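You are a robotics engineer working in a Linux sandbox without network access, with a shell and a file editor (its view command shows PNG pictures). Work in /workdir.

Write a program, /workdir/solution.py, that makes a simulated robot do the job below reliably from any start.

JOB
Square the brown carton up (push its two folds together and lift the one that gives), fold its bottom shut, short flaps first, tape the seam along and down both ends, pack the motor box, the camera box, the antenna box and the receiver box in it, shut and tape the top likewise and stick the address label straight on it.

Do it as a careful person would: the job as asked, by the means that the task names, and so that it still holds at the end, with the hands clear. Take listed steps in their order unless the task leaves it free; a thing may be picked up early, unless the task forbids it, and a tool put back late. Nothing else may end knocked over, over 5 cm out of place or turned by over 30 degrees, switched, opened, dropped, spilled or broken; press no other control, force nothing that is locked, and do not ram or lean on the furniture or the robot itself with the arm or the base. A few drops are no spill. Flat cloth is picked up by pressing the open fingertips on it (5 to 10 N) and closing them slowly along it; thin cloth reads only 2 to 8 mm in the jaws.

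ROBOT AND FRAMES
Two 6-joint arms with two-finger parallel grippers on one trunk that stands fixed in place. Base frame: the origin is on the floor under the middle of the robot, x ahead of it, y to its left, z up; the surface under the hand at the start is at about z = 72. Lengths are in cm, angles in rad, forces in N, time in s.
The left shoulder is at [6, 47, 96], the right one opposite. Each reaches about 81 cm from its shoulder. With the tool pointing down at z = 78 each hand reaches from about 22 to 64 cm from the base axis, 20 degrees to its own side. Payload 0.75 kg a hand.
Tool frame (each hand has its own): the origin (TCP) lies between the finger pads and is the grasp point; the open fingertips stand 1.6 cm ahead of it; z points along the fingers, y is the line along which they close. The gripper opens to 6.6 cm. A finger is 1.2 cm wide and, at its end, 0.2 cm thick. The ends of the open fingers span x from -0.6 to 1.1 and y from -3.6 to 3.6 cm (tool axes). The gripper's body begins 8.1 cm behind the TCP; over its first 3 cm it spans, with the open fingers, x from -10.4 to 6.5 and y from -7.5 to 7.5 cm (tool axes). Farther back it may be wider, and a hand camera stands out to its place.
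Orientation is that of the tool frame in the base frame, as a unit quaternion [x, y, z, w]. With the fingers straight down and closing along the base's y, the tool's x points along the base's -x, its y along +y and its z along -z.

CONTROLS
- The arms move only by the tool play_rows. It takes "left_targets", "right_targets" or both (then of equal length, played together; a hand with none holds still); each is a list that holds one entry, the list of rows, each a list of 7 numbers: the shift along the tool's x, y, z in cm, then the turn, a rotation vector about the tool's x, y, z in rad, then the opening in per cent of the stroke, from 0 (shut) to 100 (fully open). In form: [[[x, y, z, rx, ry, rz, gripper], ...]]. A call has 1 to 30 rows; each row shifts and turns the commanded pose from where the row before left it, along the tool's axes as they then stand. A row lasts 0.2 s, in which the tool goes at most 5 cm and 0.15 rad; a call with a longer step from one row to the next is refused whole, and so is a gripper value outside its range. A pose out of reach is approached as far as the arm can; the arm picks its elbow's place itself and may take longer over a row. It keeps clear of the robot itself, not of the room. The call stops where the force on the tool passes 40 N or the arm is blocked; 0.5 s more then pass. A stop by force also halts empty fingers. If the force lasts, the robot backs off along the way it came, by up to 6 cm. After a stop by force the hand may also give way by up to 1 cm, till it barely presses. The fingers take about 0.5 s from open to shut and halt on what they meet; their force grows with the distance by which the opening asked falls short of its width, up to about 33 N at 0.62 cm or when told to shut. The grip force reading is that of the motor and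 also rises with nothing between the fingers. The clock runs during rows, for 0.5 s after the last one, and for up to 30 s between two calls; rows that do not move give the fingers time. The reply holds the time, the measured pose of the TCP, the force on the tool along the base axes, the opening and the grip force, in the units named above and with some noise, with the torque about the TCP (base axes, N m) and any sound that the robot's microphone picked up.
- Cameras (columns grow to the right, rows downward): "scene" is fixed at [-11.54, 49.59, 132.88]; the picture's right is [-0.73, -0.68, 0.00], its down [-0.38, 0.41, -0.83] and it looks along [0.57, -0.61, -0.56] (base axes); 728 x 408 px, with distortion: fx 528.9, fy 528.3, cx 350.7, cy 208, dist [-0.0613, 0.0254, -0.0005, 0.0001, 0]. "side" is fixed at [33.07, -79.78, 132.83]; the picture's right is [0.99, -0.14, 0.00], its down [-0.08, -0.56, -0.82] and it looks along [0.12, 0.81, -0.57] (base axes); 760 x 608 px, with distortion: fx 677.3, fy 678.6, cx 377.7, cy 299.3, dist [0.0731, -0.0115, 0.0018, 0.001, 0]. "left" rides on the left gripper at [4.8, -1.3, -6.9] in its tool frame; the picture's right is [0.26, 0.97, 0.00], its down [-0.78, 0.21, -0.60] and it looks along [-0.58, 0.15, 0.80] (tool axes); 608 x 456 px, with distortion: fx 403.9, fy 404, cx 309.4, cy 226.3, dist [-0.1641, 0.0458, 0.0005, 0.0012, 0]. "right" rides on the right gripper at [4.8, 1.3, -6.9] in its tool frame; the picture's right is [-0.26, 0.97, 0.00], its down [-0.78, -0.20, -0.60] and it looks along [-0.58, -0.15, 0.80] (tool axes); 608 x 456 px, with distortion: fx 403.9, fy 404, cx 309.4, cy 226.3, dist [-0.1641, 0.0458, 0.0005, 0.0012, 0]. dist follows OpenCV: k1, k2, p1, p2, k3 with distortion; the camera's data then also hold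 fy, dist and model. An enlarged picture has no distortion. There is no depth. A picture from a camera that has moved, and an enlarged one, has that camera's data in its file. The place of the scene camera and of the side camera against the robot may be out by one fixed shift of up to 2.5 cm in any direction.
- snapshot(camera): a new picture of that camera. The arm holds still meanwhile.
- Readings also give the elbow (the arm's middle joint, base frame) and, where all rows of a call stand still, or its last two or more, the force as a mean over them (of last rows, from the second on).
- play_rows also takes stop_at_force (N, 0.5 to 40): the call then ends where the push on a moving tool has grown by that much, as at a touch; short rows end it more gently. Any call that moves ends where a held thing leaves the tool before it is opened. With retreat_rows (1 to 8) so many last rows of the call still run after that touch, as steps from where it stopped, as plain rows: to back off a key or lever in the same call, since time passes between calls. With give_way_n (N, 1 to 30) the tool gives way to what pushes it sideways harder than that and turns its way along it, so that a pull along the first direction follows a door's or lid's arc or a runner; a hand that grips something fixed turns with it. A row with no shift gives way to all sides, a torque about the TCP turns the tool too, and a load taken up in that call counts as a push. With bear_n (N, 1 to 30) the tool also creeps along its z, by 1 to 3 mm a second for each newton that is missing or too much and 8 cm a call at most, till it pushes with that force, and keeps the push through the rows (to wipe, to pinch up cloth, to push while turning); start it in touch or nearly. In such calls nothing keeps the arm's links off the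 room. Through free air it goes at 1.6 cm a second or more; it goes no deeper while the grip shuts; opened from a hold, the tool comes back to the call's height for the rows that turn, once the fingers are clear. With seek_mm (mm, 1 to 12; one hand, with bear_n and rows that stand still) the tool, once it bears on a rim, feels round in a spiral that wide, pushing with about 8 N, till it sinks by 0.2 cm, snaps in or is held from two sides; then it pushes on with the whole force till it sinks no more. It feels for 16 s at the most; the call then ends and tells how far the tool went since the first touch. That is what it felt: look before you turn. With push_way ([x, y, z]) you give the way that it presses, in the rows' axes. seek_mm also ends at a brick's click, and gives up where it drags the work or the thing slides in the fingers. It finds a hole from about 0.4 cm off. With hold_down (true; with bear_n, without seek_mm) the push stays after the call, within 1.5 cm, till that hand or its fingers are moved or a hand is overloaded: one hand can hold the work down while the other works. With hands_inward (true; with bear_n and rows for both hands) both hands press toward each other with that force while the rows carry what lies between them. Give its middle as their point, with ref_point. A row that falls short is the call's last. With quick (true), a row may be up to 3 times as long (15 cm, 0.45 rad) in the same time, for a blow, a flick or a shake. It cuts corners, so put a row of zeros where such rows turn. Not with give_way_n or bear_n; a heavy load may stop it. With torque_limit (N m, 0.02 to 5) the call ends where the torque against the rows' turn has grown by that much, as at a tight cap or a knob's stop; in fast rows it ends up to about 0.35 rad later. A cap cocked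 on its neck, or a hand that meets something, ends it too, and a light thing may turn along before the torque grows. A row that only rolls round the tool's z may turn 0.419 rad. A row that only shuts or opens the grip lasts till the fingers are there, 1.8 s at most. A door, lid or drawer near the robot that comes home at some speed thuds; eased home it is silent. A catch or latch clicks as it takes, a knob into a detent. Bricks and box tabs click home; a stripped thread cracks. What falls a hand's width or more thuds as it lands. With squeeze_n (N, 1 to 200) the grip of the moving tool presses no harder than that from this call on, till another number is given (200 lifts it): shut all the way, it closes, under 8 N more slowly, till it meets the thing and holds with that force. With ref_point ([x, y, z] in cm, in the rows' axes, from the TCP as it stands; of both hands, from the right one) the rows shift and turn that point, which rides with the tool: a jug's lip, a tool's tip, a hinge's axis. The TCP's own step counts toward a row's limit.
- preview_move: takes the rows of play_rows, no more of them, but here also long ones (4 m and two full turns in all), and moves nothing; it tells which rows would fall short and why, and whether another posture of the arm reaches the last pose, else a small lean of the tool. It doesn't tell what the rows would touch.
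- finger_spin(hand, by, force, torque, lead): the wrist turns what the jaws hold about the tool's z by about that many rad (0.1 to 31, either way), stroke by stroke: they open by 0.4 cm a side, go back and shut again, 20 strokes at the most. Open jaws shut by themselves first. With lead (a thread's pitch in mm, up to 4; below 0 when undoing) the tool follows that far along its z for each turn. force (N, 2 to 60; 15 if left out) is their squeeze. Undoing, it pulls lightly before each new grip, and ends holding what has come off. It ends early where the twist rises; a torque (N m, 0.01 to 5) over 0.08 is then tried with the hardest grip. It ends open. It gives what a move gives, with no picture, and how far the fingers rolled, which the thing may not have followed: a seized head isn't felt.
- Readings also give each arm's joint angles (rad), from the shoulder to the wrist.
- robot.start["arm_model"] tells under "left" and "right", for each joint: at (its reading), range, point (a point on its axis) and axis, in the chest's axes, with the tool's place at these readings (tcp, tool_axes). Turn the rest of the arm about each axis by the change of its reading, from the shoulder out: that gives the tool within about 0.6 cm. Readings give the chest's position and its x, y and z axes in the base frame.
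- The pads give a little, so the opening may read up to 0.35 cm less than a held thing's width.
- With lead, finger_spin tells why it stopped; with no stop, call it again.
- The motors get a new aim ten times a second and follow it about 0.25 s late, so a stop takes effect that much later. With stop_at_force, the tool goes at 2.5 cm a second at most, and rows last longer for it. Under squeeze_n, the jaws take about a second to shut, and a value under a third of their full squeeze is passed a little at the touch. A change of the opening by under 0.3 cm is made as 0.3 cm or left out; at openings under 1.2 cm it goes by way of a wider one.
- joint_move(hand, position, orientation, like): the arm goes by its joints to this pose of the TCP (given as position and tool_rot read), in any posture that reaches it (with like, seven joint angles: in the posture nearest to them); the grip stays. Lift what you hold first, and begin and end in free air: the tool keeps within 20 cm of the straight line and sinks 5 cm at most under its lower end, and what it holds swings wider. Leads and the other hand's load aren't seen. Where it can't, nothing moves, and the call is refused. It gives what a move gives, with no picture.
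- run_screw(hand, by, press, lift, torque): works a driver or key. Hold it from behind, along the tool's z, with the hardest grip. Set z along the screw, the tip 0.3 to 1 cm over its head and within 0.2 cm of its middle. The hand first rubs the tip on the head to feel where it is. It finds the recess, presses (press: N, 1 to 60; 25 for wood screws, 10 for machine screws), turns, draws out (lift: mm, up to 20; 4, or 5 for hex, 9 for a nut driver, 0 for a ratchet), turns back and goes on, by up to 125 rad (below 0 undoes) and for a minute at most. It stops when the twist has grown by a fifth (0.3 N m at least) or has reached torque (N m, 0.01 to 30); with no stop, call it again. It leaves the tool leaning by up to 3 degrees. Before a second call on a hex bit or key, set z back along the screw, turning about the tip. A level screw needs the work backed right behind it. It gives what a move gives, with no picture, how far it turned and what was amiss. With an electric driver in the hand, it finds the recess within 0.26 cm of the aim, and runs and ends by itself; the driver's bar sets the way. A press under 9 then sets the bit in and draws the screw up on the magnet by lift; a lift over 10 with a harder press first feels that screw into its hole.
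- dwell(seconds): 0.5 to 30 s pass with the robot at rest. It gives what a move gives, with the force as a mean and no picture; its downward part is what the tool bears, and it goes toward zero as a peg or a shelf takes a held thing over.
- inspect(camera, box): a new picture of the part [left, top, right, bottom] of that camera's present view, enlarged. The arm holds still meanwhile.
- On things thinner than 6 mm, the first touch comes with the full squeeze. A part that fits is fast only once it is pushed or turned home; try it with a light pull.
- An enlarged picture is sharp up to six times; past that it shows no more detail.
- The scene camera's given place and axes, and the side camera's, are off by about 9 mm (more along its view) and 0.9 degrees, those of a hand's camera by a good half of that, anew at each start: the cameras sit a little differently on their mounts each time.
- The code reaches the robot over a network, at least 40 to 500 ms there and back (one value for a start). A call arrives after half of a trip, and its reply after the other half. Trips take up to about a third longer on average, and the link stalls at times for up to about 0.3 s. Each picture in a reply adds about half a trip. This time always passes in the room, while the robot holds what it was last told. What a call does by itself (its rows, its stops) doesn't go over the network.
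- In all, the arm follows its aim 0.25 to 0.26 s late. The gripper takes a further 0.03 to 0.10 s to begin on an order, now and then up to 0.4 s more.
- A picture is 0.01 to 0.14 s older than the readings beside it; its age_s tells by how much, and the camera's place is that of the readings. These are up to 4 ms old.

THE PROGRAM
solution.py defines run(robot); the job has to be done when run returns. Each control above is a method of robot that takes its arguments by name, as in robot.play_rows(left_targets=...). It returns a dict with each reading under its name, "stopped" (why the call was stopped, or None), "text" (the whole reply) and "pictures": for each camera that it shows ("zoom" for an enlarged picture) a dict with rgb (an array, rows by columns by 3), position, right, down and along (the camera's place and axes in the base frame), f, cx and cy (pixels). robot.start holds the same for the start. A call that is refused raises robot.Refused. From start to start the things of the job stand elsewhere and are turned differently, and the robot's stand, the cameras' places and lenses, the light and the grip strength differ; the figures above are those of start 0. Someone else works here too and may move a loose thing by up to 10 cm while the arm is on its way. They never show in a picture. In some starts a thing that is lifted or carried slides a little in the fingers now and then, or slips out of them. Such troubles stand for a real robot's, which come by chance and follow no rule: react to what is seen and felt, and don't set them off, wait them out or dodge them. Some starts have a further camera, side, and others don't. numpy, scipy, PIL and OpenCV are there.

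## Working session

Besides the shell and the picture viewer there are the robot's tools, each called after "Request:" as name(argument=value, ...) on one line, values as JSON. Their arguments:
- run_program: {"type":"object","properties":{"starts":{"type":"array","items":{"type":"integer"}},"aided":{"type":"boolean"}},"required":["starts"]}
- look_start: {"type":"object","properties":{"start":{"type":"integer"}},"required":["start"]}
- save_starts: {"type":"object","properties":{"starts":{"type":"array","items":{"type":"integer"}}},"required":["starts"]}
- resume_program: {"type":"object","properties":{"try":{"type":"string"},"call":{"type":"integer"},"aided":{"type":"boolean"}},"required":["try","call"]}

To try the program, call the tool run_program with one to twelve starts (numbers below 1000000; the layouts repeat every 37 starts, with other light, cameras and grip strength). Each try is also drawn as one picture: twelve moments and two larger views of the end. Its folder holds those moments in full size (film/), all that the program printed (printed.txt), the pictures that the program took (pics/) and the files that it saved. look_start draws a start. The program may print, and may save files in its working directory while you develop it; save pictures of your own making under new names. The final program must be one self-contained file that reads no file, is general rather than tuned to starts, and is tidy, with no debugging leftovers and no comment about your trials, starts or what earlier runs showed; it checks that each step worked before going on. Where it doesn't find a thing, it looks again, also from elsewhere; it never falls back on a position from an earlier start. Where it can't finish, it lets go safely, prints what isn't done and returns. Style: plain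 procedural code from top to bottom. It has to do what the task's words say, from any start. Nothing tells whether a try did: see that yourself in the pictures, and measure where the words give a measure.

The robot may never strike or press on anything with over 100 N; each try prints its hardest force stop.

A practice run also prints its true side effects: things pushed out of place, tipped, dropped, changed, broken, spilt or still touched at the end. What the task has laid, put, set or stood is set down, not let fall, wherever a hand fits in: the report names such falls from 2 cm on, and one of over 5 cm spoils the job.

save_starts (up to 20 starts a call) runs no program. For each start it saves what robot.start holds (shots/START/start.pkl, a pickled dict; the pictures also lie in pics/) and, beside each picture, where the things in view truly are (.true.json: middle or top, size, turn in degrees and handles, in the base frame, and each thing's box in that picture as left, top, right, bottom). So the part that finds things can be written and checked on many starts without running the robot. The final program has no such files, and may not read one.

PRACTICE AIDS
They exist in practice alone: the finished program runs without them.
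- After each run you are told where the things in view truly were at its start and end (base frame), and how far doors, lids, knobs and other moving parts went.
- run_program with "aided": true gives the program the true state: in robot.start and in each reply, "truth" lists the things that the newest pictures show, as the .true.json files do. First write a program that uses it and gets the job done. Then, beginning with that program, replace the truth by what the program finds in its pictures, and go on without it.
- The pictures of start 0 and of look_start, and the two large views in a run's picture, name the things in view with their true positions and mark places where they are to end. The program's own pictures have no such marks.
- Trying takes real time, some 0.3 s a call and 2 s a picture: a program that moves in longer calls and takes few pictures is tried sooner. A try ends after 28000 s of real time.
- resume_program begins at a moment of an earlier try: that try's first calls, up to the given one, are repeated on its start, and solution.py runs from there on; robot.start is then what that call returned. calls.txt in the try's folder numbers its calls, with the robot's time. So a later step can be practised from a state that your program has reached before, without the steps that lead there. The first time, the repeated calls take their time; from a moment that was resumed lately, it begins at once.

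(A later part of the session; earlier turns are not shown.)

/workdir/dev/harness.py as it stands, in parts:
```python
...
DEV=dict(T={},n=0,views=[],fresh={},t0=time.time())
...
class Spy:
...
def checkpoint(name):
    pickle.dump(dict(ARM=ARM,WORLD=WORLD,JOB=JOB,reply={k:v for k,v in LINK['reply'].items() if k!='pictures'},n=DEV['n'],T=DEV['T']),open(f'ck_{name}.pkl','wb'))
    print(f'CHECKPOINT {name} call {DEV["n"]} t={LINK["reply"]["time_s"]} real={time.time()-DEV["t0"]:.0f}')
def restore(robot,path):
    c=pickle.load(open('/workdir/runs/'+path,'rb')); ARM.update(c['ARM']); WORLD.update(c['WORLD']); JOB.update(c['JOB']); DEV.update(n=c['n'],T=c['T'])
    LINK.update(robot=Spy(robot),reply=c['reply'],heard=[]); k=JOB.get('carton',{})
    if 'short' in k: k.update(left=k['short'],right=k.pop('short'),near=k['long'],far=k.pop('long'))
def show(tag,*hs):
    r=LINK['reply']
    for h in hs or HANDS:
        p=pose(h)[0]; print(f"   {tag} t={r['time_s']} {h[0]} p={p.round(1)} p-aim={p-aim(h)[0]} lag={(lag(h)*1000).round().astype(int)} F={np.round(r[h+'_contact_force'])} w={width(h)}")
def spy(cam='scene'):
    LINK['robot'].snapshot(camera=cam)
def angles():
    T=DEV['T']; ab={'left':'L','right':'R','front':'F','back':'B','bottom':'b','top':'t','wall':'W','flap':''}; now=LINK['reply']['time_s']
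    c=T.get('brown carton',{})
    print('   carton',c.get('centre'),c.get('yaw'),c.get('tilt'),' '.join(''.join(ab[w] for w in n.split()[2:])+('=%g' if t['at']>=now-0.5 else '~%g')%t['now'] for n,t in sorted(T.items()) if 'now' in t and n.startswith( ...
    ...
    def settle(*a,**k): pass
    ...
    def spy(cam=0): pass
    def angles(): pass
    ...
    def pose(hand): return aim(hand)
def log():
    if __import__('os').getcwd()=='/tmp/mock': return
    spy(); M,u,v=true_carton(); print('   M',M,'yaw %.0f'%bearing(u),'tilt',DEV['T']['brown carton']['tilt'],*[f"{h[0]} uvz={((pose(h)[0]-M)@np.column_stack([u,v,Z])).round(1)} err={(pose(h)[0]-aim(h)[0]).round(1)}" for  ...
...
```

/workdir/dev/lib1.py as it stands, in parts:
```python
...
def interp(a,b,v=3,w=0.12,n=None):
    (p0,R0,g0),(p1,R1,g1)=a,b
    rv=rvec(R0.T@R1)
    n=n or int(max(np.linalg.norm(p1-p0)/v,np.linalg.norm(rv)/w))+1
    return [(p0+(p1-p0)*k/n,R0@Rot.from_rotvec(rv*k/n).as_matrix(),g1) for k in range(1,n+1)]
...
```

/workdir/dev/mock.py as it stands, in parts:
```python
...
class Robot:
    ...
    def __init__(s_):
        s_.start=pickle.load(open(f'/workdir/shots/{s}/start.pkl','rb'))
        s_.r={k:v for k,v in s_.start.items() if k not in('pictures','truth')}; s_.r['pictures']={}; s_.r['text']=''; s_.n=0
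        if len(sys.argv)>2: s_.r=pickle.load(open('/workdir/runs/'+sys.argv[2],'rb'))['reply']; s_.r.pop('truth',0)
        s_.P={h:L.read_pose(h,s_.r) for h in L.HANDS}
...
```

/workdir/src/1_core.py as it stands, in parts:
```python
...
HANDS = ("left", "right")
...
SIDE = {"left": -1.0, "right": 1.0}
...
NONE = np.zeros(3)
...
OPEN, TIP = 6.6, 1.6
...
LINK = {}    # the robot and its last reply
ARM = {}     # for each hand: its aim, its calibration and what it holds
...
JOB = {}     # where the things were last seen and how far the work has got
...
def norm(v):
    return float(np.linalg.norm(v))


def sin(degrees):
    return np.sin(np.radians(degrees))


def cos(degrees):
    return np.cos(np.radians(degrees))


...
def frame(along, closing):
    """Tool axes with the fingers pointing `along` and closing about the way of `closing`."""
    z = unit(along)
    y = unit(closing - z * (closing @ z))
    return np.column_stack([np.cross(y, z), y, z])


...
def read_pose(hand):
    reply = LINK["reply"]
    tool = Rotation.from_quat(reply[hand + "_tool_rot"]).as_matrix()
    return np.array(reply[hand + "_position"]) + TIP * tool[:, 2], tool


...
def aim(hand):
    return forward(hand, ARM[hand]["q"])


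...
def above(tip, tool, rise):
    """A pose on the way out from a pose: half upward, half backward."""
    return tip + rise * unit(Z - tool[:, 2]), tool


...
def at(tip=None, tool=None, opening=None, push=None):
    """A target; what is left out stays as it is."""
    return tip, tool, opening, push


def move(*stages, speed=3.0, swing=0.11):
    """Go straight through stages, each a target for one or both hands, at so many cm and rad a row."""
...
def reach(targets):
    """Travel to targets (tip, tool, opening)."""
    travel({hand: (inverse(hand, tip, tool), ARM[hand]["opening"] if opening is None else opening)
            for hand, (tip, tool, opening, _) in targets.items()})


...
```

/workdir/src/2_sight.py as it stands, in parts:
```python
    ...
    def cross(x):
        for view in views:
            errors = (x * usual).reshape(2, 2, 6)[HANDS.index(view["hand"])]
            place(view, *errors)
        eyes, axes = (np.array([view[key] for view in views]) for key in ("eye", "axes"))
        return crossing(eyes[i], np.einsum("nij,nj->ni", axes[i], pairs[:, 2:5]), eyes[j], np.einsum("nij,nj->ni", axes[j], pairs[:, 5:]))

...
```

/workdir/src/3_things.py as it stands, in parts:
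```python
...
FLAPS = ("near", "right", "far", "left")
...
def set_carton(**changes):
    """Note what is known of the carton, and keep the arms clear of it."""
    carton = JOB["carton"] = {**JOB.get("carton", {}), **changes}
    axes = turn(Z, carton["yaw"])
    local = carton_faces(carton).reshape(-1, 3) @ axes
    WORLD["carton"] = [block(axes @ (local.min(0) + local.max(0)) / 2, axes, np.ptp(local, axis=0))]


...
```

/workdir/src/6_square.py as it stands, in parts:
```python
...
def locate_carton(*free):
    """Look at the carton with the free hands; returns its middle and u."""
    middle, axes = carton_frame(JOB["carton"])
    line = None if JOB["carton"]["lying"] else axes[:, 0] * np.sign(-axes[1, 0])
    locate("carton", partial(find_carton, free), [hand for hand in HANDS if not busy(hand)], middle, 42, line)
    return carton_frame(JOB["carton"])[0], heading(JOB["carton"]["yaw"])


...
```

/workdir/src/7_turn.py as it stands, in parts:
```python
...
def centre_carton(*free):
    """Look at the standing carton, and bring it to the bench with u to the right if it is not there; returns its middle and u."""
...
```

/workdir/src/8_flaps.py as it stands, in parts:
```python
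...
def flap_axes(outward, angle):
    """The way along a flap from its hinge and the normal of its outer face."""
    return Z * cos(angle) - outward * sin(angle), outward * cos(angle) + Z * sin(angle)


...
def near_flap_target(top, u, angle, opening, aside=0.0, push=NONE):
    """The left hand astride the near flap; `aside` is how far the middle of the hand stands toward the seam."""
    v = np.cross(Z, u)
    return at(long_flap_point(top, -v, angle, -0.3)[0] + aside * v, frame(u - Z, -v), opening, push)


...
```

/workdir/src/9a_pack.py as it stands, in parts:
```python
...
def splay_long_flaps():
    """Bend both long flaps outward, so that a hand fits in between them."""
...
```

```bash
cd /workdir && cat > dev/m6.py <<'E'
def main(robot):
    print(robot.start['text'][:1200]); LINK.update(robot=Spy(robot),reply=robot.start); spy(); spy('right'); print(DEV['T']['red tape gun'])
E
dev/mk dev/m6.py
```

```text
05:24:44
```

Request:
resume_program(try="083_start0", call=320, aided=true)

```text
start 0: the program ran to its end; ended at 519 s after 2 calls; force stops 0; side effects: ct carton back bottom is still touched; ct carton front bottom is still touched; ct gun is still touched; ct motor is still touched; ct camera is still touched; ct antenna is still touched; picture: runs/086_start0/film.png
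truly, at the start (base frame, cm): brown carton middle [44.3, -10.8, 72.2], turned -108.0 degrees; motor box middle [37.4, 23.9, 74.0], turned 157.0 degrees; brown carton inside top [40.1, -9.4, 79.8], turned -108.0 degrees; camera box middle [31.3, 6.9, 73.8], turned 117.0 degrees; antenna box middle [46.6, 22.0, 73.4], turned -79.0 degrees; receiver box middle [41.0, 9.2, 73.2], turned 88.0 degrees; address label middle [56.1, 13.2, 79.5], turned -66.0 degrees; label feeder middle [59.6, 14.8, 75.7], turned -66.0 degrees; brown carton left bottom flap middle [37.3, -4.9, 72.8], turned to 0.0 degrees (shut 90.0, open 0.0); brown carton back bottom flap middle [31.3, -22.4, 73.1], turned to 0.0 degrees (shut 90.0, open 0.0); brown carton front bottom flap middle [35.9, -8.1, 72.2], turned to 0.0 degrees (shut 90.0, open 0.0); brown carton back wall middle [39.8, -25.1, 73.1], turned to 178.0 degrees (shut 90.0, open 0.0); brown carton right bottom flap middle [30.6, -25.8, 72.4], turned to -0.0 degrees (shut 90.0, open 0.0); brown carton left wall middle [45.4, -7.5, 72.8], turned to 2.0 degrees (shut 90.0, open 0.0); brown carton right wall middle [38.7, -28.4, 72.4], turned to 2.0 degrees (shut 90.0, open 0.0); brown carton back top flap middle [48.2, -27.8, 73.1], turned to 0.0 degrees (shut 90.0, open 0.0)
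truly, at the end (base frame, cm): brown carton middle [47.2, -9.9, 84.6], turned 90.0 degrees; motor box middle [13.9, 4.6, 85.3], turned 89.0 degrees; brown carton inside top [39.5, -9.8, 89.1], turned 90.0 degrees; camera box middle [14.1, -5.1, 85.1], turned 178.0 degrees; antenna box middle [4.0, 4.7, 84.7], turned 179.0 degrees; receiver box middle [3.9, -4.9, 84.5], turned -1.0 degrees; address label middle [56.1, 13.2, 79.5], turned -66.0 degrees; brown carton right bottom flap middle [39.5, -2.3, 88.8], turned to 97.1 degrees (shut 90.0, open 0.0); brown carton right wall middle [39.5, 1.5, 84.6], turned to 88.7 degrees (shut 90.0, open 0.0); brown carton back bottom flap middle [35.6, -9.5, 89.7], turned to 90.7 degrees (shut 90.0, open 0.0); red tape gun middle [68.4, -51.8, 89.8], turned -6.0 degrees; brown carton front bottom flap middle [43.3, -9.9, 89.7], turned to 90.6 degrees (shut 90.0, open 0.0); brown carton back wall middle [31.8, -9.5, 84.6], turned to 91.3 degrees (shut 90.0, open 0.0); brown carton right top flap middle [39.6, 1.5, 76.1], turned to -0.0 degrees (shut 90.0, open 0.0); brown carton left bottom flap middle [39.5, -17.1, 88.9], turned to 96.9 degrees (shut 90.0, open 0.0); brown carton back top flap middle [31.6, -9.5, 75.8], turned to -3.4 degrees (shut 90.0, open 0.0)
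truly, parts that move: brown carton left bottom flap turns from 90 (shut) to 0 (open) degrees: 0 at the start, 0 to 97.5 on the way, 96.9 at the end; brown carton back bottom flap turns from 90 (shut) to 0 (open) degrees: 0 at the start, 0 to 90.7 on the way, 90.7 at the end; brown carton front bottom flap turns from 90 (shut) to 0 (open) degrees: 0 at the start, 0 to 90.6 on the way, 90.6 at the end; brown carton back wall turns from 90 (shut) to 0 (open) degrees: 178 at the start, 91.3 to 178 on the way, 91.3 at the end; brown carton right bottom flap turns from 90 (shut) to 0 (open) degrees: -0 at the start, -0 to 97.1 on the way, 97.1 at the end; brown carton left wall turns from 90 (shut) to 0 (open) degrees: 2 at the start, 2 to 88.6 on the way, 88.6 at the end; brown carton right wall turns from 90 (shut) to 0 (open) degrees: 2 at the start, 2 to 88.7 on the way, 88.7 at the end; brown carton back top flap turns from 90 (shut) to 0 (open) degrees: 0 at the start, -3.4 to 0.4 on the way, -3.4 at the end
time_s: 519.0
left_position: [39.21, -0.0, 91.24]
left_tool_rot: [0.67, -0.639, 0.28, 0.254]
left_contact_force: [-1.8, 4.4, 22.1]
left_wrist_torque: [-0.09, 0.63, -0.3]
left_width: 5.04
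left_grasp_force: 1.0
left_joint angles: [0.798, 0.499, 0.0, 1.555, 0.867, 0.634, 1.813]
left_elbow: [19.68, 33.01, 119.51]
right_position: [62.7, -52.72, 95.17]
right_tool_rot: [0.043, 0.959, -0.021, 0.278]
right_contact_force: [-14.3, 0.6, -4.5]
right_wrist_torque: [0.08, 0.68, 0.0]
right_width: 2.16
right_grasp_force: 32.8
right_joint angles: [-0.096, 0.419, 0.0, 1.456, -0.019, 0.702, 0.003]
right_elbow: [23.59, -48.72, 121.02]
left joints allow a turn about the tool's z of: [4.712, -1.222]
right joints allow a turn about the tool's z of: [2.967, -2.967]
chest position: [-0.04, 0.02, 96.01]
chest axes: [[1.0, 0.0, 0.0002], [0.0, 1.0, 0.0], [-0.0002, 0.0, 1.0]]
{'name': 'red tape gun', 'centre': [68.5, -51.8, 89.9], 'size': [30.7, 12.5, 5.8], 'yaw': -6.0, 'tilt': 37, 'foot_top_z': [78.3, 101.4], 'handles': [[60.9, -52.8, 95.5]], 'at': 519.0}
END t 519.0 calls 2 real 23
```

```bash
cd /workdir && python3 - <<'E'
s=open('dev/harness.py').read()
s=s.replace("    if 'short' in k:","    d=max(norm(np.subtract(robot.start[h+'_position'],c['reply'][h+'_position'])) for h in HANDS)\n    if d>1: raise SystemExit('REPLAY DIVERGED %.1f'%d)\n    if 'short' in k:")
open('dev/harness.py','w').write(s)
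s=open('dev/mock.py').read()
s=s.replace("s_.r.pop('truth',0)","s_.r.pop('truth',0); s_.start={**s_.start,**s_.r,'pictures':s_.start['pictures']}")
open('dev/mock.py','w').write(s)
E
cat > dev/m6.py <<'E'
def main(robot):
    restore(robot,'083_start0/ck_flipped.pkl'); splay_long_flaps(); log(); angles(); checkpoint('splayed'); locate_carton(*FLAPS)
E
dev/mk dev/m6.py && python3 dev/mock.py 0 083_start0/ck_flipped.pkl | tail -1
```

```text
05:26:14
MOCK OK 11 calls 630.8 s
```

Request:
resume_program(try="083_start0", call=370, aided=true)

```text
start 0: the program crashed; ended at 595 s after 0 calls; force stops 0; side effects: ct motor is still touched; ct camera is still touched; ct antenna is still touched; ct receiver is still touched; picture: runs/087_start0/film.png
truly, at the start (base frame, cm): brown carton middle [44.3, -10.8, 72.2], turned -108.0 degrees; motor box middle [37.4, 23.9, 74.0], turned 157.0 degrees; brown carton inside top [40.1, -9.4, 79.8], turned -108.0 degrees; camera box middle [31.3, 6.9, 73.8], turned 117.0 degrees; antenna box middle [46.6, 22.0, 73.4], turned -79.0 degrees; receiver box middle [41.0, 9.2, 73.2], turned 88.0 degrees; address label middle [56.1, 13.2, 79.5], turned -66.0 degrees; label feeder middle [59.6, 14.8, 75.7], turned -66.0 degrees; brown carton left bottom flap middle [37.3, -4.9, 72.8], turned to 0.0 degrees (shut 90.0, open 0.0); brown carton back bottom flap middle [31.3, -22.4, 73.1], turned to 0.0 degrees (shut 90.0, open 0.0); brown carton front bottom flap middle [35.9, -8.1, 72.2], turned to 0.0 degrees (shut 90.0, open 0.0); brown carton back wall middle [39.8, -25.1, 73.1], turned to 178.0 degrees (shut 90.0, open 0.0); brown carton right bottom flap middle [30.6, -25.8, 72.4], turned to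 -0.0 degrees (shut 90.0, open 0.0); brown carton left wall middle [45.4, -7.5, 72.8], turned to 2.0 degrees (shut 90.0, open 0.0); brown carton right wall middle [38.7, -28.4, 72.4], turned to 2.0 degrees (shut 90.0, open 0.0); brown carton back top flap middle [48.2, -27.8, 73.1], turned to 0.0 degrees (shut 90.0, open 0.0)
truly, at the end (base frame, cm): brown carton middle [46.4, -11.7, 84.6], turned 91.0 degrees; motor box middle [13.9, 4.6, 85.3], turned 89.0 degrees; brown carton inside top [38.7, -11.9, 89.1], turned 91.0 degrees; camera box middle [14.1, -5.1, 85.1], turned 178.0 degrees; antenna box middle [4.0, 4.7, 84.7], turned 179.0 degrees; receiver box middle [3.9, -4.9, 84.5], turned -1.0 degrees; address label middle [56.1, 13.2, 79.5], turned -66.0 degrees; brown carton left wall middle [39.0, -22.9, 84.6], turned to 88.7 degrees (shut 90.0, open 0.0); brown carton right bottom flap middle [38.4, -4.3, 88.9], turned to 96.4 degrees (shut 90.0, open 0.0); brown carton left bottom flap middle [39.0, -19.1, 88.9], turned to 96.2 degrees (shut 90.0, open 0.0); brown carton right wall middle [38.4, -0.5, 84.6], turned to 88.7 degrees (shut 90.0, open 0.0); brown carton back wall middle [31.0, -11.7, 84.6], turned to 91.3 degrees (shut 90.0, open 0.0); brown carton left top flap middle [39.0, -22.9, 76.2], turned to -0.0 degrees (shut 90.0, open 0.0); brown carton back bottom flap middle [34.8, -11.6, 89.7], turned to 90.4 degrees (shut 90.0, open 0.0); brown carton back top flap middle [31.0, -11.7, 75.8], turned to -0.8 degrees (shut 90.0, open 0.0); brown carton front bottom flap middle [42.6, -11.8, 89.7], turned to 90.5 degrees (shut 90.0, open 0.0)
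truly, parts that move: brown carton left bottom flap turns from 90 (shut) to 0 (open) degrees: 0 at the start, 0 to 96.2 on the way, 96.2 at the end; brown carton back bottom flap turns from 90 (shut) to 0 (open) degrees: 0 at the start, 0 to 90.4 on the way, 90.4 at the end; brown carton front bottom flap turns from 90 (shut) to 0 (open) degrees: 0 at the start, 0 to 90.5 on the way, 90.5 at the end; brown carton back wall turns from 90 (shut) to 0 (open) degrees: 178 at the start, 91.3 to 178 on the way, 91.3 at the end; brown carton right bottom flap turns from 90 (shut) to 0 (open) degrees: -0 at the start, -0 to 96.4 on the way, 96.4 at the end; brown carton left wall turns from 90 (shut) to 0 (open) degrees: 2 at the start, 2 to 88.7 on the way, 88.7 at the end; brown carton right wall turns from 90 (shut) to 0 (open) degrees: 2 at the start, 2 to 88.7 on the way, 88.7 at the end; brown carton back top flap turns from 90 (shut) to 0 (open) degrees: 0 at the start, -0.8 to 0 on the way, -0.8 at the end
REPLAY DIVERGED 11.5
```

```bash
cd /workdir && cat > dev/m6.py <<'E'
def main(robot):
    restore(robot,'083_start0/ck_flipped.pkl'); DEV['n']=369; splay_long_flaps(); log(); angles(); checkpoint('splayed'); locate_carton(*FLAPS)
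E
dev/mk dev/m6.py
```

```text
05:26:52
```

Request:
resume_program(try="083_start0", call=369, aided=true)

```text
start 0: the program ran to its end; ended at 635 s after 22 calls; force stops 0; side effects: ct motor is still touched; ct camera is still touched; ct antenna is still touched; ct receiver is still touched; picture: runs/088_start0/film.png
truly, at the start (base frame, cm): brown carton middle [44.3, -10.8, 72.2], turned -108.0 degrees; motor box middle [37.4, 23.9, 74.0], turned 157.0 degrees; brown carton inside top [40.1, -9.4, 79.8], turned -108.0 degrees; camera box middle [31.3, 6.9, 73.8], turned 117.0 degrees; antenna box middle [46.6, 22.0, 73.4], turned -79.0 degrees; receiver box middle [41.0, 9.2, 73.2], turned 88.0 degrees; address label middle [56.1, 13.2, 79.5], turned -66.0 degrees; label feeder middle [59.6, 14.8, 75.7], turned -66.0 degrees; brown carton left bottom flap middle [37.3, -4.9, 72.8], turned to 0.0 degrees (shut 90.0, open 0.0); brown carton back bottom flap middle [31.3, -22.4, 73.1], turned to 0.0 degrees (shut 90.0, open 0.0); brown carton front bottom flap middle [35.9, -8.1, 72.2], turned to 0.0 degrees (shut 90.0, open 0.0); brown carton back wall middle [39.8, -25.1, 73.1], turned to 178.0 degrees (shut 90.0, open 0.0); brown carton right bottom flap middle [30.6, -25.8, 72.4], turned to -0.0 degrees (shut 90.0, open 0.0); brown carton left wall middle [45.4, -7.5, 72.8], turned to 2.0 degrees (shut 90.0, open 0.0); brown carton right wall middle [38.7, -28.4, 72.4], turned to 2.0 degrees (shut 90.0, open 0.0); brown carton back top flap middle [48.2, -27.8, 73.1], turned to 0.0 degrees (shut 90.0, open 0.0)
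truly, at the end (base frame, cm): brown carton middle [30.0, -17.5, 77.2], turned 116.0 degrees; motor box middle [13.9, 4.6, 85.3], turned 89.0 degrees; brown carton inside top [36.9, -14.1, 72.8], turned 116.0 degrees; camera box middle [14.1, -5.1, 85.1], turned 178.0 degrees; antenna box middle [4.0, 4.7, 84.7], turned 179.0 degrees; receiver box middle [3.9, -4.9, 84.5], turned -1.0 degrees; address label middle [56.1, 13.2, 79.5], turned -66.0 degrees; brown carton left top flap middle [41.8, -23.9, 85.7], turned to 1.3 degrees (shut 90.0, open 0.0); brown carton front top flap middle [29.8, -17.6, 86.1], turned to -4.2 degrees (shut 90.0, open 0.0); brown carton right top flap middle [31.8, -3.8, 85.7], turned to -1.4 degrees (shut 90.0, open 0.0); brown carton left wall middle [41.8, -23.9, 77.2], turned to 88.8 degrees (shut 90.0, open 0.0); brown carton back top flap middle [45.7, -9.4, 85.4], turned to -36.5 degrees (shut 90.0, open 0.0); brown carton right wall middle [31.9, -3.9, 77.2], turned to 88.8 degrees (shut 90.0, open 0.0); brown carton left bottom flap middle [40.0, -20.6, 72.9], turned to 94.8 degrees (shut 90.0, open 0.0); brown carton back wall middle [43.6, -10.4, 77.2], turned to 91.2 degrees (shut 90.0, open 0.0); label feeder middle [59.6, 14.8, 75.7], turned -66.0 degrees
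truly, parts that move: brown carton left bottom flap turns from 90 (shut) to 0 (open) degrees: 0 at the start, 0 to 96.9 on the way, 94.8 at the end; brown carton back bottom flap turns from 90 (shut) to 0 (open) degrees: 0 at the start, 0 to 90.8 on the way, 90.5 at the end; brown carton front bottom flap turns from 90 (shut) to 0 (open) degrees: 0 at the start, 0 to 90.6 on the way, 90.5 at the end; brown carton back wall turns from 90 (shut) to 0 (open) degrees: 178 at the start, 91.2 to 178 on the way, 91.2 at the end; brown carton right bottom flap turns from 90 (shut) to 0 (open) degrees: -0 at the start, -0 to 100.5 on the way, 95.2 at the end; brown carton left wall turns from 90 (shut) to 0 (open) degrees: 2 at the start, 2 to 88.8 on the way, 88.8 at the end; brown carton right wall turns from 90 (shut) to 0 (open) degrees: 2 at the start, 2 to 88.8 on the way, 88.8 at the end; brown carton back top flap turns from 90 (shut) to 0 (open) degrees: 0 at the start, -73.6 to 0 on the way, -36.5 at the end
     606.2 carton  x 37.7 y -8.9 yaw -89.7 N6 R0 F0 L6 err [-0.3  0.6  0.3] yaw 0.3 q=0.97 cpu 1.2
   M [37.65 -9.37 77.2 ] yaw -89 tilt 90 l uvz=[-0.6 -8.6 10.5] err=[-0.2  0.  -0.6] r uvz=[-0.4  8.4 11. ] err=[-0.2  0.1 -0.1]
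   carton [30.0, -9.5, 77.2] 91.0 90 Bb=90.6 Bt=-12.2 BW=91.2 Fb=90.6 Ft=-11.8 Lb~95.4 Lt=1.4 LW=88.8 Rb=96.6 Rt=1.5 RW=88.8
   M [37.65 -9.37 77.2 ] yaw -89 tilt 90 l uvz=[-1.1 -8.7 10.3] err=[ 1.5  0.6 -0.2] r uvz=[-0.5 10.1 10.2] err=[-0.3  0.1 -0.2]
   carton [30.0, -9.5, 77.2] 91.0 90 Bb=90.6 Bt=-29.6 BW=91.2 Fb=90.5 Ft=-14.8 Lb~95.4 Lt=1.4 LW=88.8 Rb=96.2 Rt=1.4 RW=88.8
   M [ 36.65 -12.19  77.2 ] yaw -74 tilt 90 l uvz=[-6.3 -7.5  8.7] err=[ 1.8  0.8 -0.5] r uvz=[-0.2 12.8  8.7] err=[-0.6  0.3 -0.5]
   carton [29.3, -14.3, 77.2] 106.0 90 Bb=90.6 Bt=-57.6 BW=91.2 Fb=90.5 Ft=-10.6 Lb~95.4 Lt=1.3 LW=88.8 Rb=95.8 Rt=1.4 RW=88.8
   M [ 36.89 -13.53  77.2 ] yaw -68 tilt 90 l uvz=[-8.7 -7.9  7.6] err=[ 1.4  0.5 -0. ] r uvz=[ 0.2 14.1  7.2] err=[-0.5  0.4 -0.4]
   carton [29.8, -16.4, 77.2] 112.0 90 Bb=90.6 Bt=-73.6 BW=91.2 Fb=90.5 Ft=-13.4 Lb~95.4 Lt=1.3 LW=88.8 Rb=95.5 Rt=-3.1 RW=88.8
   M [ 36.88 -14.15  77.2 ] yaw -64 tilt 90 l uvz=[-7.2 -2.6 12.4] err=[ 0.1  0.1 -0.2] r uvz=[-1.4  8.9 12.1] err=[ 0.1 -0.1 -0.5]
   carton [30.0, -17.5, 77.2] 116.0 90 Bb=90.5 Bt=-36.5 BW=91.2 Fb~90.5 Ft=-4.2 Lb~95.4 Lt=1.3 LW=88.8 Rb=95.2 Rt=-1.4 RW=88.8
CHECKPOINT splayed call 388 t=631.0 real=94
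     634.8 carton  x 36.8 y -13.3 yaw -63.3 N-5 R0 F-35 L-6 err [-0.   0.8  0.3] yaw 0.7 q=0.92 cpu 1.3
END t 634.8 calls 391 real 99
```

```bash
cd /workdir && cat > src/9a_pack.py <<'E'


# ---------------------------------------------------------------- packing

def splay_point(top, outward, angle, off=0.0):
    """Where a fingertip bears on the inner face of a long flap that leans outward, and the force that bends it there."""
    along, normal = flap_axes(outward, -angle)
    lever = np.interp(angle, (40, 80), (5.6, 4.2))
    return top + 7.65 * outward + lever * along - (0.4 + off) * normal, np.interp(angle, (-5, 10, 90), (0, 23, 33)) / lever * normal * (not off)


def splay_long_flaps():
    """Bend both long flaps outward, so that a hand fits in between them."""
    middle, u = centre_carton(*FLAPS)
    v, top, near = np.cross(Z, u), middle + 5.3 * Z, JOB["carton"]["near"]

    def far_target(angle, off=0.0):
        tip, push = splay_point(top + 0.5 * u, v, angle, off)
        lean = np.interp(angle, (20, 70), (26, 10))
        return at(tip, frame(-u * sin(lean) + 0.15 * v - Z * cos(lean), -u), 0, push)

    def near_target(angle):
        tip, push = splay_point(top - 1.5 * u, -v, angle, -0.3)
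        opening = np.interp(angle, (10, 45), (1, 3.4))
        return at(tip - opening / 2 * v, frame(u - Z, -v), opening, push)

    left = top - 2.5 * u
    hold, start = near_flap_target(left, u, near, OPEN), far_target(0, 1.8)
    reach({"left": at(*above(*hold[:2], 8), OPEN), "right": at(*above(*start[:2], 6), 0)})
    move({"left": hold, "right": start}, speed=1.5)
    settle(*HANDS, within=0.3)
    move(*[{"left": near_flap_target(left, u, near * k, OPEN * k)} for k in (0.8, 0.6, 0.4, 0.2, 0, 0)])
    targets = [far_target(angle) for angle in range(-5, 81, 5)]
    for i in range(0,18,6): move(*[{"right": target, "left": at(push=-(target[3] @ v) * v - 3 * Z)} for target in targets[i:i+6]]); log(); angles()
    press = (targets[-1][3] @ Z) * Z
    targets = [near_target(angle) for angle in range(5, 81, 5)]
    for i in range(0,16,4): move(*[{"left": target, "right": at(push=press - 0.8 * (target[3] @ v) * v)} for target in targets[i:i+4]]); log(); angles()
    move({hand: at(aim(hand)[0] + 0.5 * Z, push=NONE) for hand in HANDS}, {hand: at(aim(hand)[0] + 8 * Z - 2 * SIDE[hand] * v) for hand in HANDS}, speed=1.5)
    set_carton(near=-38, far=-38)
E
cat > dev/m6.py <<'E'
def main(robot):
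    restore(robot,'083_start0/ck_flipped.pkl'); DEV['n']=369; splay_long_flaps(); log(); angles(); checkpoint('splayed'); locate_carton(*FLAPS)
E
dev/mk dev/m6.py && python3 dev/mock.py 0 083_start0/ck_flipped.pkl | tail -3
```

```text
05:30:25
CHECKPOINT splayed call 381 t=628.1 real=1
END t 631.2 calls 382 real 1
MOCK OK 13 calls 631.2 s
```

Request:
resume_program(try="083_start0", call=369, aided=true)

```text
start 0: the program ran to its end; ended at 636 s after 26 calls; force stops 0; side effects: ct motor is still touched; ct camera is still touched; ct antenna is still touched; ct receiver is still touched; picture: runs/089_start0/film.png
truly, at the start (base frame, cm): brown carton middle [44.3, -10.8, 72.2], turned -108.0 degrees; motor box middle [37.4, 23.9, 74.0], turned 157.0 degrees; brown carton inside top [40.1, -9.4, 79.8], turned -108.0 degrees; camera box middle [31.3, 6.9, 73.8], turned 117.0 degrees; antenna box middle [46.6, 22.0, 73.4], turned -79.0 degrees; receiver box middle [41.0, 9.2, 73.2], turned 88.0 degrees; address label middle [56.1, 13.2, 79.5], turned -66.0 degrees; label feeder middle [59.6, 14.8, 75.7], turned -66.0 degrees; brown carton left bottom flap middle [37.3, -4.9, 72.8], turned to 0.0 degrees (shut 90.0, open 0.0); brown carton back bottom flap middle [31.3, -22.4, 73.1], turned to 0.0 degrees (shut 90.0, open 0.0); brown carton front bottom flap middle [35.9, -8.1, 72.2], turned to 0.0 degrees (shut 90.0, open 0.0); brown carton back wall middle [39.8, -25.1, 73.1], turned to 178.0 degrees (shut 90.0, open 0.0); brown carton right bottom flap middle [30.6, -25.8, 72.4], turned to -0.0 degrees (shut 90.0, open 0.0); brown carton left wall middle [45.4, -7.5, 72.8], turned to 2.0 degrees (shut 90.0, open 0.0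); brown carton right wall middle [38.7, -28.4, 72.4], turned to 2.0 degrees (shut 90.0, open 0.0); brown carton back top flap middle [48.2, -27.8, 73.1], turned to 0.0 degrees (shut 90.0, open 0.0)
truly, at the end (base frame, cm): brown carton middle [26.9, -10.4, 77.2], turned 96.0 degrees; motor box middle [13.9, 4.6, 85.3], turned 89.0 degrees; camera box middle [14.1, -5.1, 85.1], turned 178.0 degrees; antenna box middle [4.0, 4.7, 84.7], turned 179.0 degrees; receiver box middle [3.9, -4.9, 84.5], turned -1.0 degrees; address label middle [56.1, 13.2, 79.5], turned -66.0 degrees; brown carton left top flap middle [35.6, -20.5, 85.7], turned to 1.4 degrees (shut 90.0, open 0.0); brown carton right top flap middle [33.4, 1.5, 85.7], turned to 1.4 degrees (shut 90.0, open 0.0); brown carton left wall middle [35.6, -20.6, 77.2], turned to 88.8 degrees (shut 90.0, open 0.0); brown carton right wall middle [33.4, 1.6, 77.2], turned to 88.8 degrees (shut 90.0, open 0.0); brown carton back top flap middle [44.9, -8.3, 84.9], turned to -46.5 degrees (shut 90.0, open 0.0); brown carton front top flap middle [26.8, -10.4, 86.1], turned to -1.4 degrees (shut 90.0, open 0.0); label feeder middle [59.6, 14.8, 75.7], turned -66.0 degrees; brown carton back wall middle [42.1, -8.6, 77.2], turned to 91.2 degrees (shut 90.0, open 0.0); brown carton left bottom flap middle [35.1, -16.8, 72.8], turned to 94.2 degrees (shut 90.0, open 0.0); brown carton right bottom flap middle [33.8, -2.1, 72.8], turned to 93.9 degrees (shut 90.0, open 0.0)
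truly, parts that move: brown carton left bottom flap turns from 90 (shut) to 0 (open) degrees: 0 at the start, 0 to 95.4 on the way, 94.2 at the end; brown carton back bottom flap turns from 90 (shut) to 0 (open) degrees: 0 at the start, 0 to 90.6 on the way, 90.5 at the end; brown carton front bottom flap turns from 90 (shut) to 0 (open) degrees: 0 at the start, 0 to 90.6 on the way, 90.5 at the end; brown carton back wall turns from 90 (shut) to 0 (open) degrees: 178 at the start, 91.2 to 178 on the way, 91.2 at the end; brown carton right bottom flap turns from 90 (shut) to 0 (open) degrees: -0 at the start, -0 to 96.9 on the way, 93.9 at the end; brown carton left wall turns from 90 (shut) to 0 (open) degrees: 2 at the start, 2 to 88.8 on the way, 88.8 at the end; brown carton right wall turns from 90 (shut) to 0 (open) degrees: 2 at the start, 2 to 88.8 on the way, 88.8 at the end; brown carton back top flap turns from 90 (shut) to 0 (open) degrees: 0 at the start, -82.3 to 0 on the way, -46.5 at the end
     606.1 carton  x 38.0 y -8.9 yaw -88.7 N0 R0 F0 L0 err [-0.   0.4  0.3] yaw 1.3 q=0.92 cpu 1.4
   M [38.25 -9.57 77.2 ] yaw -89 tilt 90 l uvz=[-2.8 -8.  11.5] err=[-0.2 -0.4  0.1] r uvz=[-0.6  8.7 10.9] err=[-0.3  0.3 -0.1]
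   carton [30.6, -9.7, 77.2] 91.0 90 Bb=90.6 Bt=-14.8 BW=91.2 Fb=90.5 Ft=-1.5 Lb~95.3 Lt=1.4 LW=88.8 Rb=96.2 Rt=1.5 RW=88.8
   M [38.25 -9.57 77.2 ] yaw -89 tilt 90 l uvz=[-2.8 -8.  11.5] err=[-0.2 -0.4  0.1] r uvz=[-0.4 11.3  9.4] err=[0.1 0.2 0.2]
   carton [30.6, -9.7, 77.2] 91.0 90 Bb=90.6 Bt=-44.6 BW=91.2 Fb=90.5 Ft=-1.8 Lb~95.3 Lt=1.4 LW=88.8 Rb=95.8 Rt=1.5 RW=88.8
   M [38.25 -9.57 77.2 ] yaw -89 tilt 90 l uvz=[-2.9 -8.  11.3] err=[-0.1 -0.3 -0.1] r uvz=[ 0.1 12.1  6.6] err=[ 0.5 -0.3 -0.1]
   carton [30.6, -9.7, 77.2] 91.0 90 Bb=90.6 Bt=-74.3 BW=91.2 Fb=90.5 Ft=-0.8 Lb=94.9 Lt=1.4 LW=88.8 Rb~95.8 Rt=1.4 RW=88.8
   M [37.85 -9.73 77.2 ] yaw -88 tilt 90 l uvz=[-2.7 -9.  10.8] err=[ 1.1  0.3 -0.1] r uvz=[-0.1 12.   6.2] err=[ 0.1 -0.1 -0.6]
   carton [30.2, -10.0, 77.2] 92.0 90 Bb=90.5 Bt=-79.2 BW=91.2 Fb=90.5 Ft=-4.3 Lb=94.7 Lt=1.4 LW=88.8 Rb~95.8 Rt=1.4 RW=88.8
   M [37.45 -9.63 77.2 ] yaw -88 tilt 90 l uvz=[ -2.6 -10.1  10.7] err=[2.  0.3 0.7] r uvz=[-0.2 12.1  6.1] err=[-0.2  0.1 -0.6]
   carton [29.8, -9.9, 77.2] 92.0 90 Bb=90.5 Bt=-80.8 BW=91.2 Fb=90.5 Ft=-8.5 Lb=94.6 Lt=1.4 LW=88.8 Rb~95.8 Rt=1.4 RW=88.8
   M [37.34 -9.5  77.2 ] yaw -87 tilt 90 l uvz=[ -2.8 -10.    9. ] err=[2.7 0.5 0.8] r uvz=[ 0.1 12.1  6. ] err=[-0.3  0.1 -0.7]
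   carton [29.7, -9.9, 77.2] 93.0 90 Bb=90.5 Bt=-81.6 BW=91.2 Fb=90.5 Ft=-9 Lb=94.5 Lt=1.4 LW=88.8 Rb~95.8 Rt=1.4 RW=88.8
   M [37.04 -9.5  77.2 ] yaw -87 tilt 90 l uvz=[-2.9 -9.7  7.5] err=[2.7 0.6 1. ] r uvz=[-0.1 12.1  6. ] err=[-0.6  0.3 -0.8]
   carton [29.4, -9.9, 77.2] 93.0 90 Bb=90.5 Bt=-82.3 BW=91.2 Fb=90.5 Ft=-6.7 Lb~94.5 Lt=1.4 LW=88.8 Rb=94.3 Rt=1.4 RW=88.8
   M [34.51 -9.6  77.2 ] yaw -84 tilt 90 l uvz=[-3.  -7.8 14.1] err=[-0.1  0.2 -0.3] r uvz=[ 0.9 13.2 13.9] err=[-0.   0.  -0.8]
   carton [26.9, -10.4, 77.2] 96.0 90 Bb=90.5 Bt=-46.5 BW=91.2 Fb=90.5 Ft=-1.4 Lb~94.5 Lt=1.4 LW=88.8 Rb=93.9 Rt=1.4 RW=88.8
CHECKPOINT splayed call 392 t=631.4 real=28
     635.9 carton  x 34.5 y -8.9 yaw -84.2 N-2 R0 F-38 L0 err [-0.   0.7  0.3] yaw -0.2 q=0.93 cpu 1.0
END t 635.9 calls 395 real 33
```

```bash
cd /workdir && python3 - <<'E'
s=open('src/9a_pack.py').read()
s=s.replace("for target in targets[i:i+4]]); log(); angles()","for target in targets[i:i+2]]); log(); angles(); show(i); print(ARM['left']['q'],ARM['left']['way'],ARM['left']['sent'][0]-aim('left')[0],read_pose('left')[0]-pose('left')[0],ARM['left']['push']); spy('left'); spy('side')").replace("for i in range(0,16,4)","for i in range(0,8,2)").replace("for target in targets[i:i+6]]); log(); angles()","for target in targets[i:i+6]])")
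open('src/9a_pack.py','w').write(s)
E
cat > dev/m6.py <<'E'
def main(robot):
    restore(robot,'083_start0/ck_flipped.pkl'); DEV['n']=369; splay_long_flaps()
E
dev/mk dev/m6.py
```

```text
05:32:11
```

Request:
resume_program(try="083_start0", call=369, aided=true)

```text
start 0: the program ran to its end; ended at 630 s after 27 calls; force stops 0; side effects: ct motor is still touched; ct camera is still touched; ct antenna is still touched; ct receiver is still touched; picture: runs/090_start0/film.png
truly, at the start (base frame, cm): brown carton middle [44.3, -10.8, 72.2], turned -108.0 degrees; motor box middle [37.4, 23.9, 74.0], turned 157.0 degrees; brown carton inside top [40.1, -9.4, 79.8], turned -108.0 degrees; camera box middle [31.3, 6.9, 73.8], turned 117.0 degrees; antenna box middle [46.6, 22.0, 73.4], turned -79.0 degrees; receiver box middle [41.0, 9.2, 73.2], turned 88.0 degrees; address label middle [56.1, 13.2, 79.5], turned -66.0 degrees; label feeder middle [59.6, 14.8, 75.7], turned -66.0 degrees; brown carton left bottom flap middle [37.3, -4.9, 72.8], turned to 0.0 degrees (shut 90.0, open 0.0); brown carton back bottom flap middle [31.3, -22.4, 73.1], turned to 0.0 degrees (shut 90.0, open 0.0); brown carton front bottom flap middle [35.9, -8.1, 72.2], turned to 0.0 degrees (shut 90.0, open 0.0); brown carton back wall middle [39.8, -25.1, 73.1], turned to 178.0 degrees (shut 90.0, open 0.0); brown carton right bottom flap middle [30.6, -25.8, 72.4], turned to -0.0 degrees (shut 90.0, open 0.0); brown carton left wall middle [45.4, -7.5, 72.8], turned to 2.0 degrees (shut 90.0, open 0.0); brown carton right wall middle [38.7, -28.4, 72.4], turned to 2.0 degrees (shut 90.0, open 0.0); brown carton back top flap middle [48.2, -27.8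, 73.1], turned to 0.0 degrees (shut 90.0, open 0.0)
truly, at the end (base frame, cm): brown carton middle [28.0, -10.1, 77.2], turned 94.0 degrees; motor box middle [13.9, 4.6, 85.3], turned 89.0 degrees; brown carton inside top [35.7, -9.6, 72.8], turned 94.0 degrees; camera box middle [14.1, -5.1, 85.1], turned 178.0 degrees; antenna box middle [4.0, 4.7, 84.7], turned 179.0 degrees; receiver box middle [3.9, -4.9, 84.5], turned -1.0 degrees; address label middle [56.1, 13.2, 79.5], turned -66.0 degrees; brown carton back top flap middle [46.1, -8.5, 85.0], turned to -45.3 degrees (shut 90.0, open 0.0); brown carton front top flap middle [27.9, -10.2, 86.1], turned to -1.4 degrees (shut 90.0, open 0.0); brown carton right top flap middle [34.9, 1.6, 85.7], turned to 1.4 degrees (shut 90.0, open 0.0); brown carton back wall middle [43.3, -8.7, 77.2], turned to 91.2 degrees (shut 90.0, open 0.0); brown carton left top flap middle [36.5, -20.5, 85.7], turned to 1.4 degrees (shut 90.0, open 0.0); brown carton left wall middle [36.5, -20.6, 77.2], turned to 88.8 degrees (shut 90.0, open 0.0); brown carton right wall middle [34.9, 1.7, 77.2], turned to 88.8 degrees (shut 90.0, open 0.0); brown carton back bottom flap middle [39.5, -9.0, 72.2], turned to 90.5 degrees (shut 90.0, open 0.0); brown carton left bottom flap middle [36.2, -16.8, 72.8], turned to 94.2 degrees (shut 90.0, open 0.0)
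truly, parts that move: brown carton left bottom flap turns from 90 (shut) to 0 (open) degrees: 0 at the start, 0 to 95.4 on the way, 94.2 at the end; brown carton back bottom flap turns from 90 (shut) to 0 (open) degrees: 0 at the start, 0 to 90.6 on the way, 90.5 at the end; brown carton front bottom flap turns from 90 (shut) to 0 (open) degrees: 0 at the start, 0 to 90.6 on the way, 90.5 at the end; brown carton back wall turns from 90 (shut) to 0 (open) degrees: 178 at the start, 91.2 to 178 on the way, 91.2 at the end; brown carton right bottom flap turns from 90 (shut) to 0 (open) degrees: -0 at the start, -0 to 96.9 on the way, 95.9 at the end; brown carton left wall turns from 90 (shut) to 0 (open) degrees: 2 at the start, 2 to 88.8 on the way, 88.8 at the end; brown carton right wall turns from 90 (shut) to 0 (open) degrees: 2 at the start, 2 to 88.8 on the way, 88.8 at the end; brown carton back top flap turns from 90 (shut) to 0 (open) degrees: 0 at the start, -80.6 to 0 on the way, -45.3 at the end
     606.2 carton  x 37.7 y -8.9 yaw -89.7 N6 R6 F0 L6 err [-0.3  0.6  0.3] yaw 0.3 q=0.97 cpu 1.2
   M [37.55 -9.73 77.6 ] yaw -88 tilt 91 l uvz=[-2.7 -8.1 10.7] err=[ 0.6  0.2 -0. ] r uvz=[ 0.2 12.1  5.9] err=[ 0.2 -0.1 -0.5]
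   carton [29.9, -10.0, 77.6] 92.0 91 Bb=90.5 Bt=-76.4 BW=91.2 Fb=90.5 Ft=-2 Lb=94.8 Lt=1.4 LW=88.8 Rb~95.9 Rt=1.4 RW=88.8
   0 t=623.1 l p=[29.3 -7.3 88.3] p-aim=[ 0.63  0.16 -0.05] lag=[ 9 -3  3  5  4 -1] F=[  9. -12.  -4.] w=1.04
   0 t=623.1 r p=[49.6 -9.5 83.5] p-aim=[ 0.16 -0.13 -0.46] lag=[  0 -12   7  12  -1  -1] F=[1. 1. 7.] w=0.0
[1.05 0.51 1.62 0.9  0.46 1.92] [ 1.   -1.    1.    1.   -1.    0.67] [-0.03 -0.67  1.08] [ 0.35 -0.57  0.17] [0. 0. 0.]
   M [37.35 -9.67 77.3 ] yaw -89 tilt 90 l uvz=[-2.7 -8.9 10.6] err=[ 1.   0.3 -0.2] r uvz=[-0.1 12.1  6.1] err=[-0.  -0.  -0.5]
   carton [29.7, -9.8, 77.3] 91.0 90 Bb=90.5 Bt=-78.8 BW=91.2 Fb=90.5 Ft=-4.1 Lb~94.8 Lt=1.4 LW=88.8 Rb~95.9 Rt=1.4 RW=88.8
   2 t=624.5 l p=[28.5 -7.1 87.9] p-aim=[ 1.03  0.34 -0.23] lag=[ 18  -6   1 -10   4  23] F=[ 10. -13.  -5.] w=1.68
   2 t=624.5 r p=[49.4 -9.4 83.4] p-aim=[-0.03 -0.02 -0.51] lag=[ -3 -12   6  10  -3  -1] F=[ 0. -0.  7.] w=0.0
[1.07 0.49 1.65 0.92 0.44 1.91] [ 1. -1.  1.  1. -1. -1.] [-0.03 -0.64  1.06] [ 0.37 -0.59  0.22] [0. 0. 0.]
   M [37.25 -9.57 77.2 ] yaw -89 tilt 90 l uvz=[-2.7 -9.6 10.5] err=[1.4 0.4 0. ] r uvz=[-0.  12.1  6.1] err=[-0.2  0.  -0.6]
   carton [29.6, -9.7, 77.2] 91.0 90 Bb=90.5 Bt=-80 BW=91.2 Fb=90.5 Ft=-6.3 Lb~94.8 Lt=1.4 LW=88.8 Rb~95.9 Rt=1.4 RW=88.8
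   4 t=626.0 l p=[27.6 -7.1 87.7] p-aim=[1.42 0.4  0.04] lag=[ 24  -1   1 -11   7  28] F=[ 11. -12.  -3.] w=2.44
   4 t=626.0 r p=[49.3 -9.3 83.3] p-aim=[-0.16  0.03 -0.63] lag=[ -5 -14   6  10  -5  -1] F=[-1.  0.  8.] w=0.0
[1.1  0.48 1.68 0.94 0.41 1.9 ] [ 1. -1.  1.  1. -1. -1.] [-0.01 -0.6   1.04] [ 0.46 -0.53  0.16] [0. 0. 0.]
   M [37.15 -9.57 77.2 ] yaw -89 tilt 90 l uvz=[ -2.6 -10.1  10.5] err=[2.  0.4 0.5] r uvz=[-0.1 12.1  6.1] err=[-0.2  0.1 -0.6]
   carton [29.5, -9.7, 77.2] 91.0 90 Bb=90.5 Bt=-80.5 BW=91.2 Fb=90.5 Ft=-9.3 Lb=94.5 Lt=1.4 LW=88.8 Rb~95.9 Rt=1.4 RW=88.8
   6 t=627.5 l p=[27.  -7.1 87.7] p-aim=[1.98 0.37 0.5 ] lag=[29  5  3 -1 18 17] F=[ 9. -8. -3.] w=3.14
   6 t=627.5 r p=[49.2 -9.2 83.3] p-aim=[-0.24  0.11 -0.63] lag=[ -7 -14   6  10  -5  -1] F=[-1. -1.  8.] w=0.0
[1.12 0.48 1.71 0.98 0.38 1.87] [ 1. -1.  1.  1. -1. -1.] [ 0.   -0.56  1.01] [ 0.39 -0.48  0.16] [0. 0. 0.]
END t 630.4 calls 396 real 28
```

```bash
cd /workdir && python3 - <<'E'
s=open('src/9a_pack.py').read()
s=s.replace("for target in targets[i:i+2]]); log(); angles(); show(i); print(ARM['left']['q'],ARM['left']['way'],ARM['left']['sent'][0]-aim('left')[0],read_pose('left')[0]-pose('left')[0],ARM['left']['push']); spy('left'); spy('side')","for target in targets[i:i+4]]); log(); angles()").replace("for i in range(0,8,2)","for i in range(0,16,4)")
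s=s.replace("splay_point(top - 1.5 * u, -v, angle, -0.3)","splay_point(top - 1.5 * u, -v, angle)").replace("tip - opening / 2 * v,","tip - (opening / 2 + 0.2) * v,")
open('src/9a_pack.py','w').write(s)
E
cat > dev/m6.py <<'E'
def main(robot):
    restore(robot,'083_start0/ck_flipped.pkl'); DEV['n']=369; splay_long_flaps(); log(); angles(); checkpoint('splayed'); locate_carton(*FLAPS)
E
dev/mk dev/m6.py
```

```text
05:33:19
```

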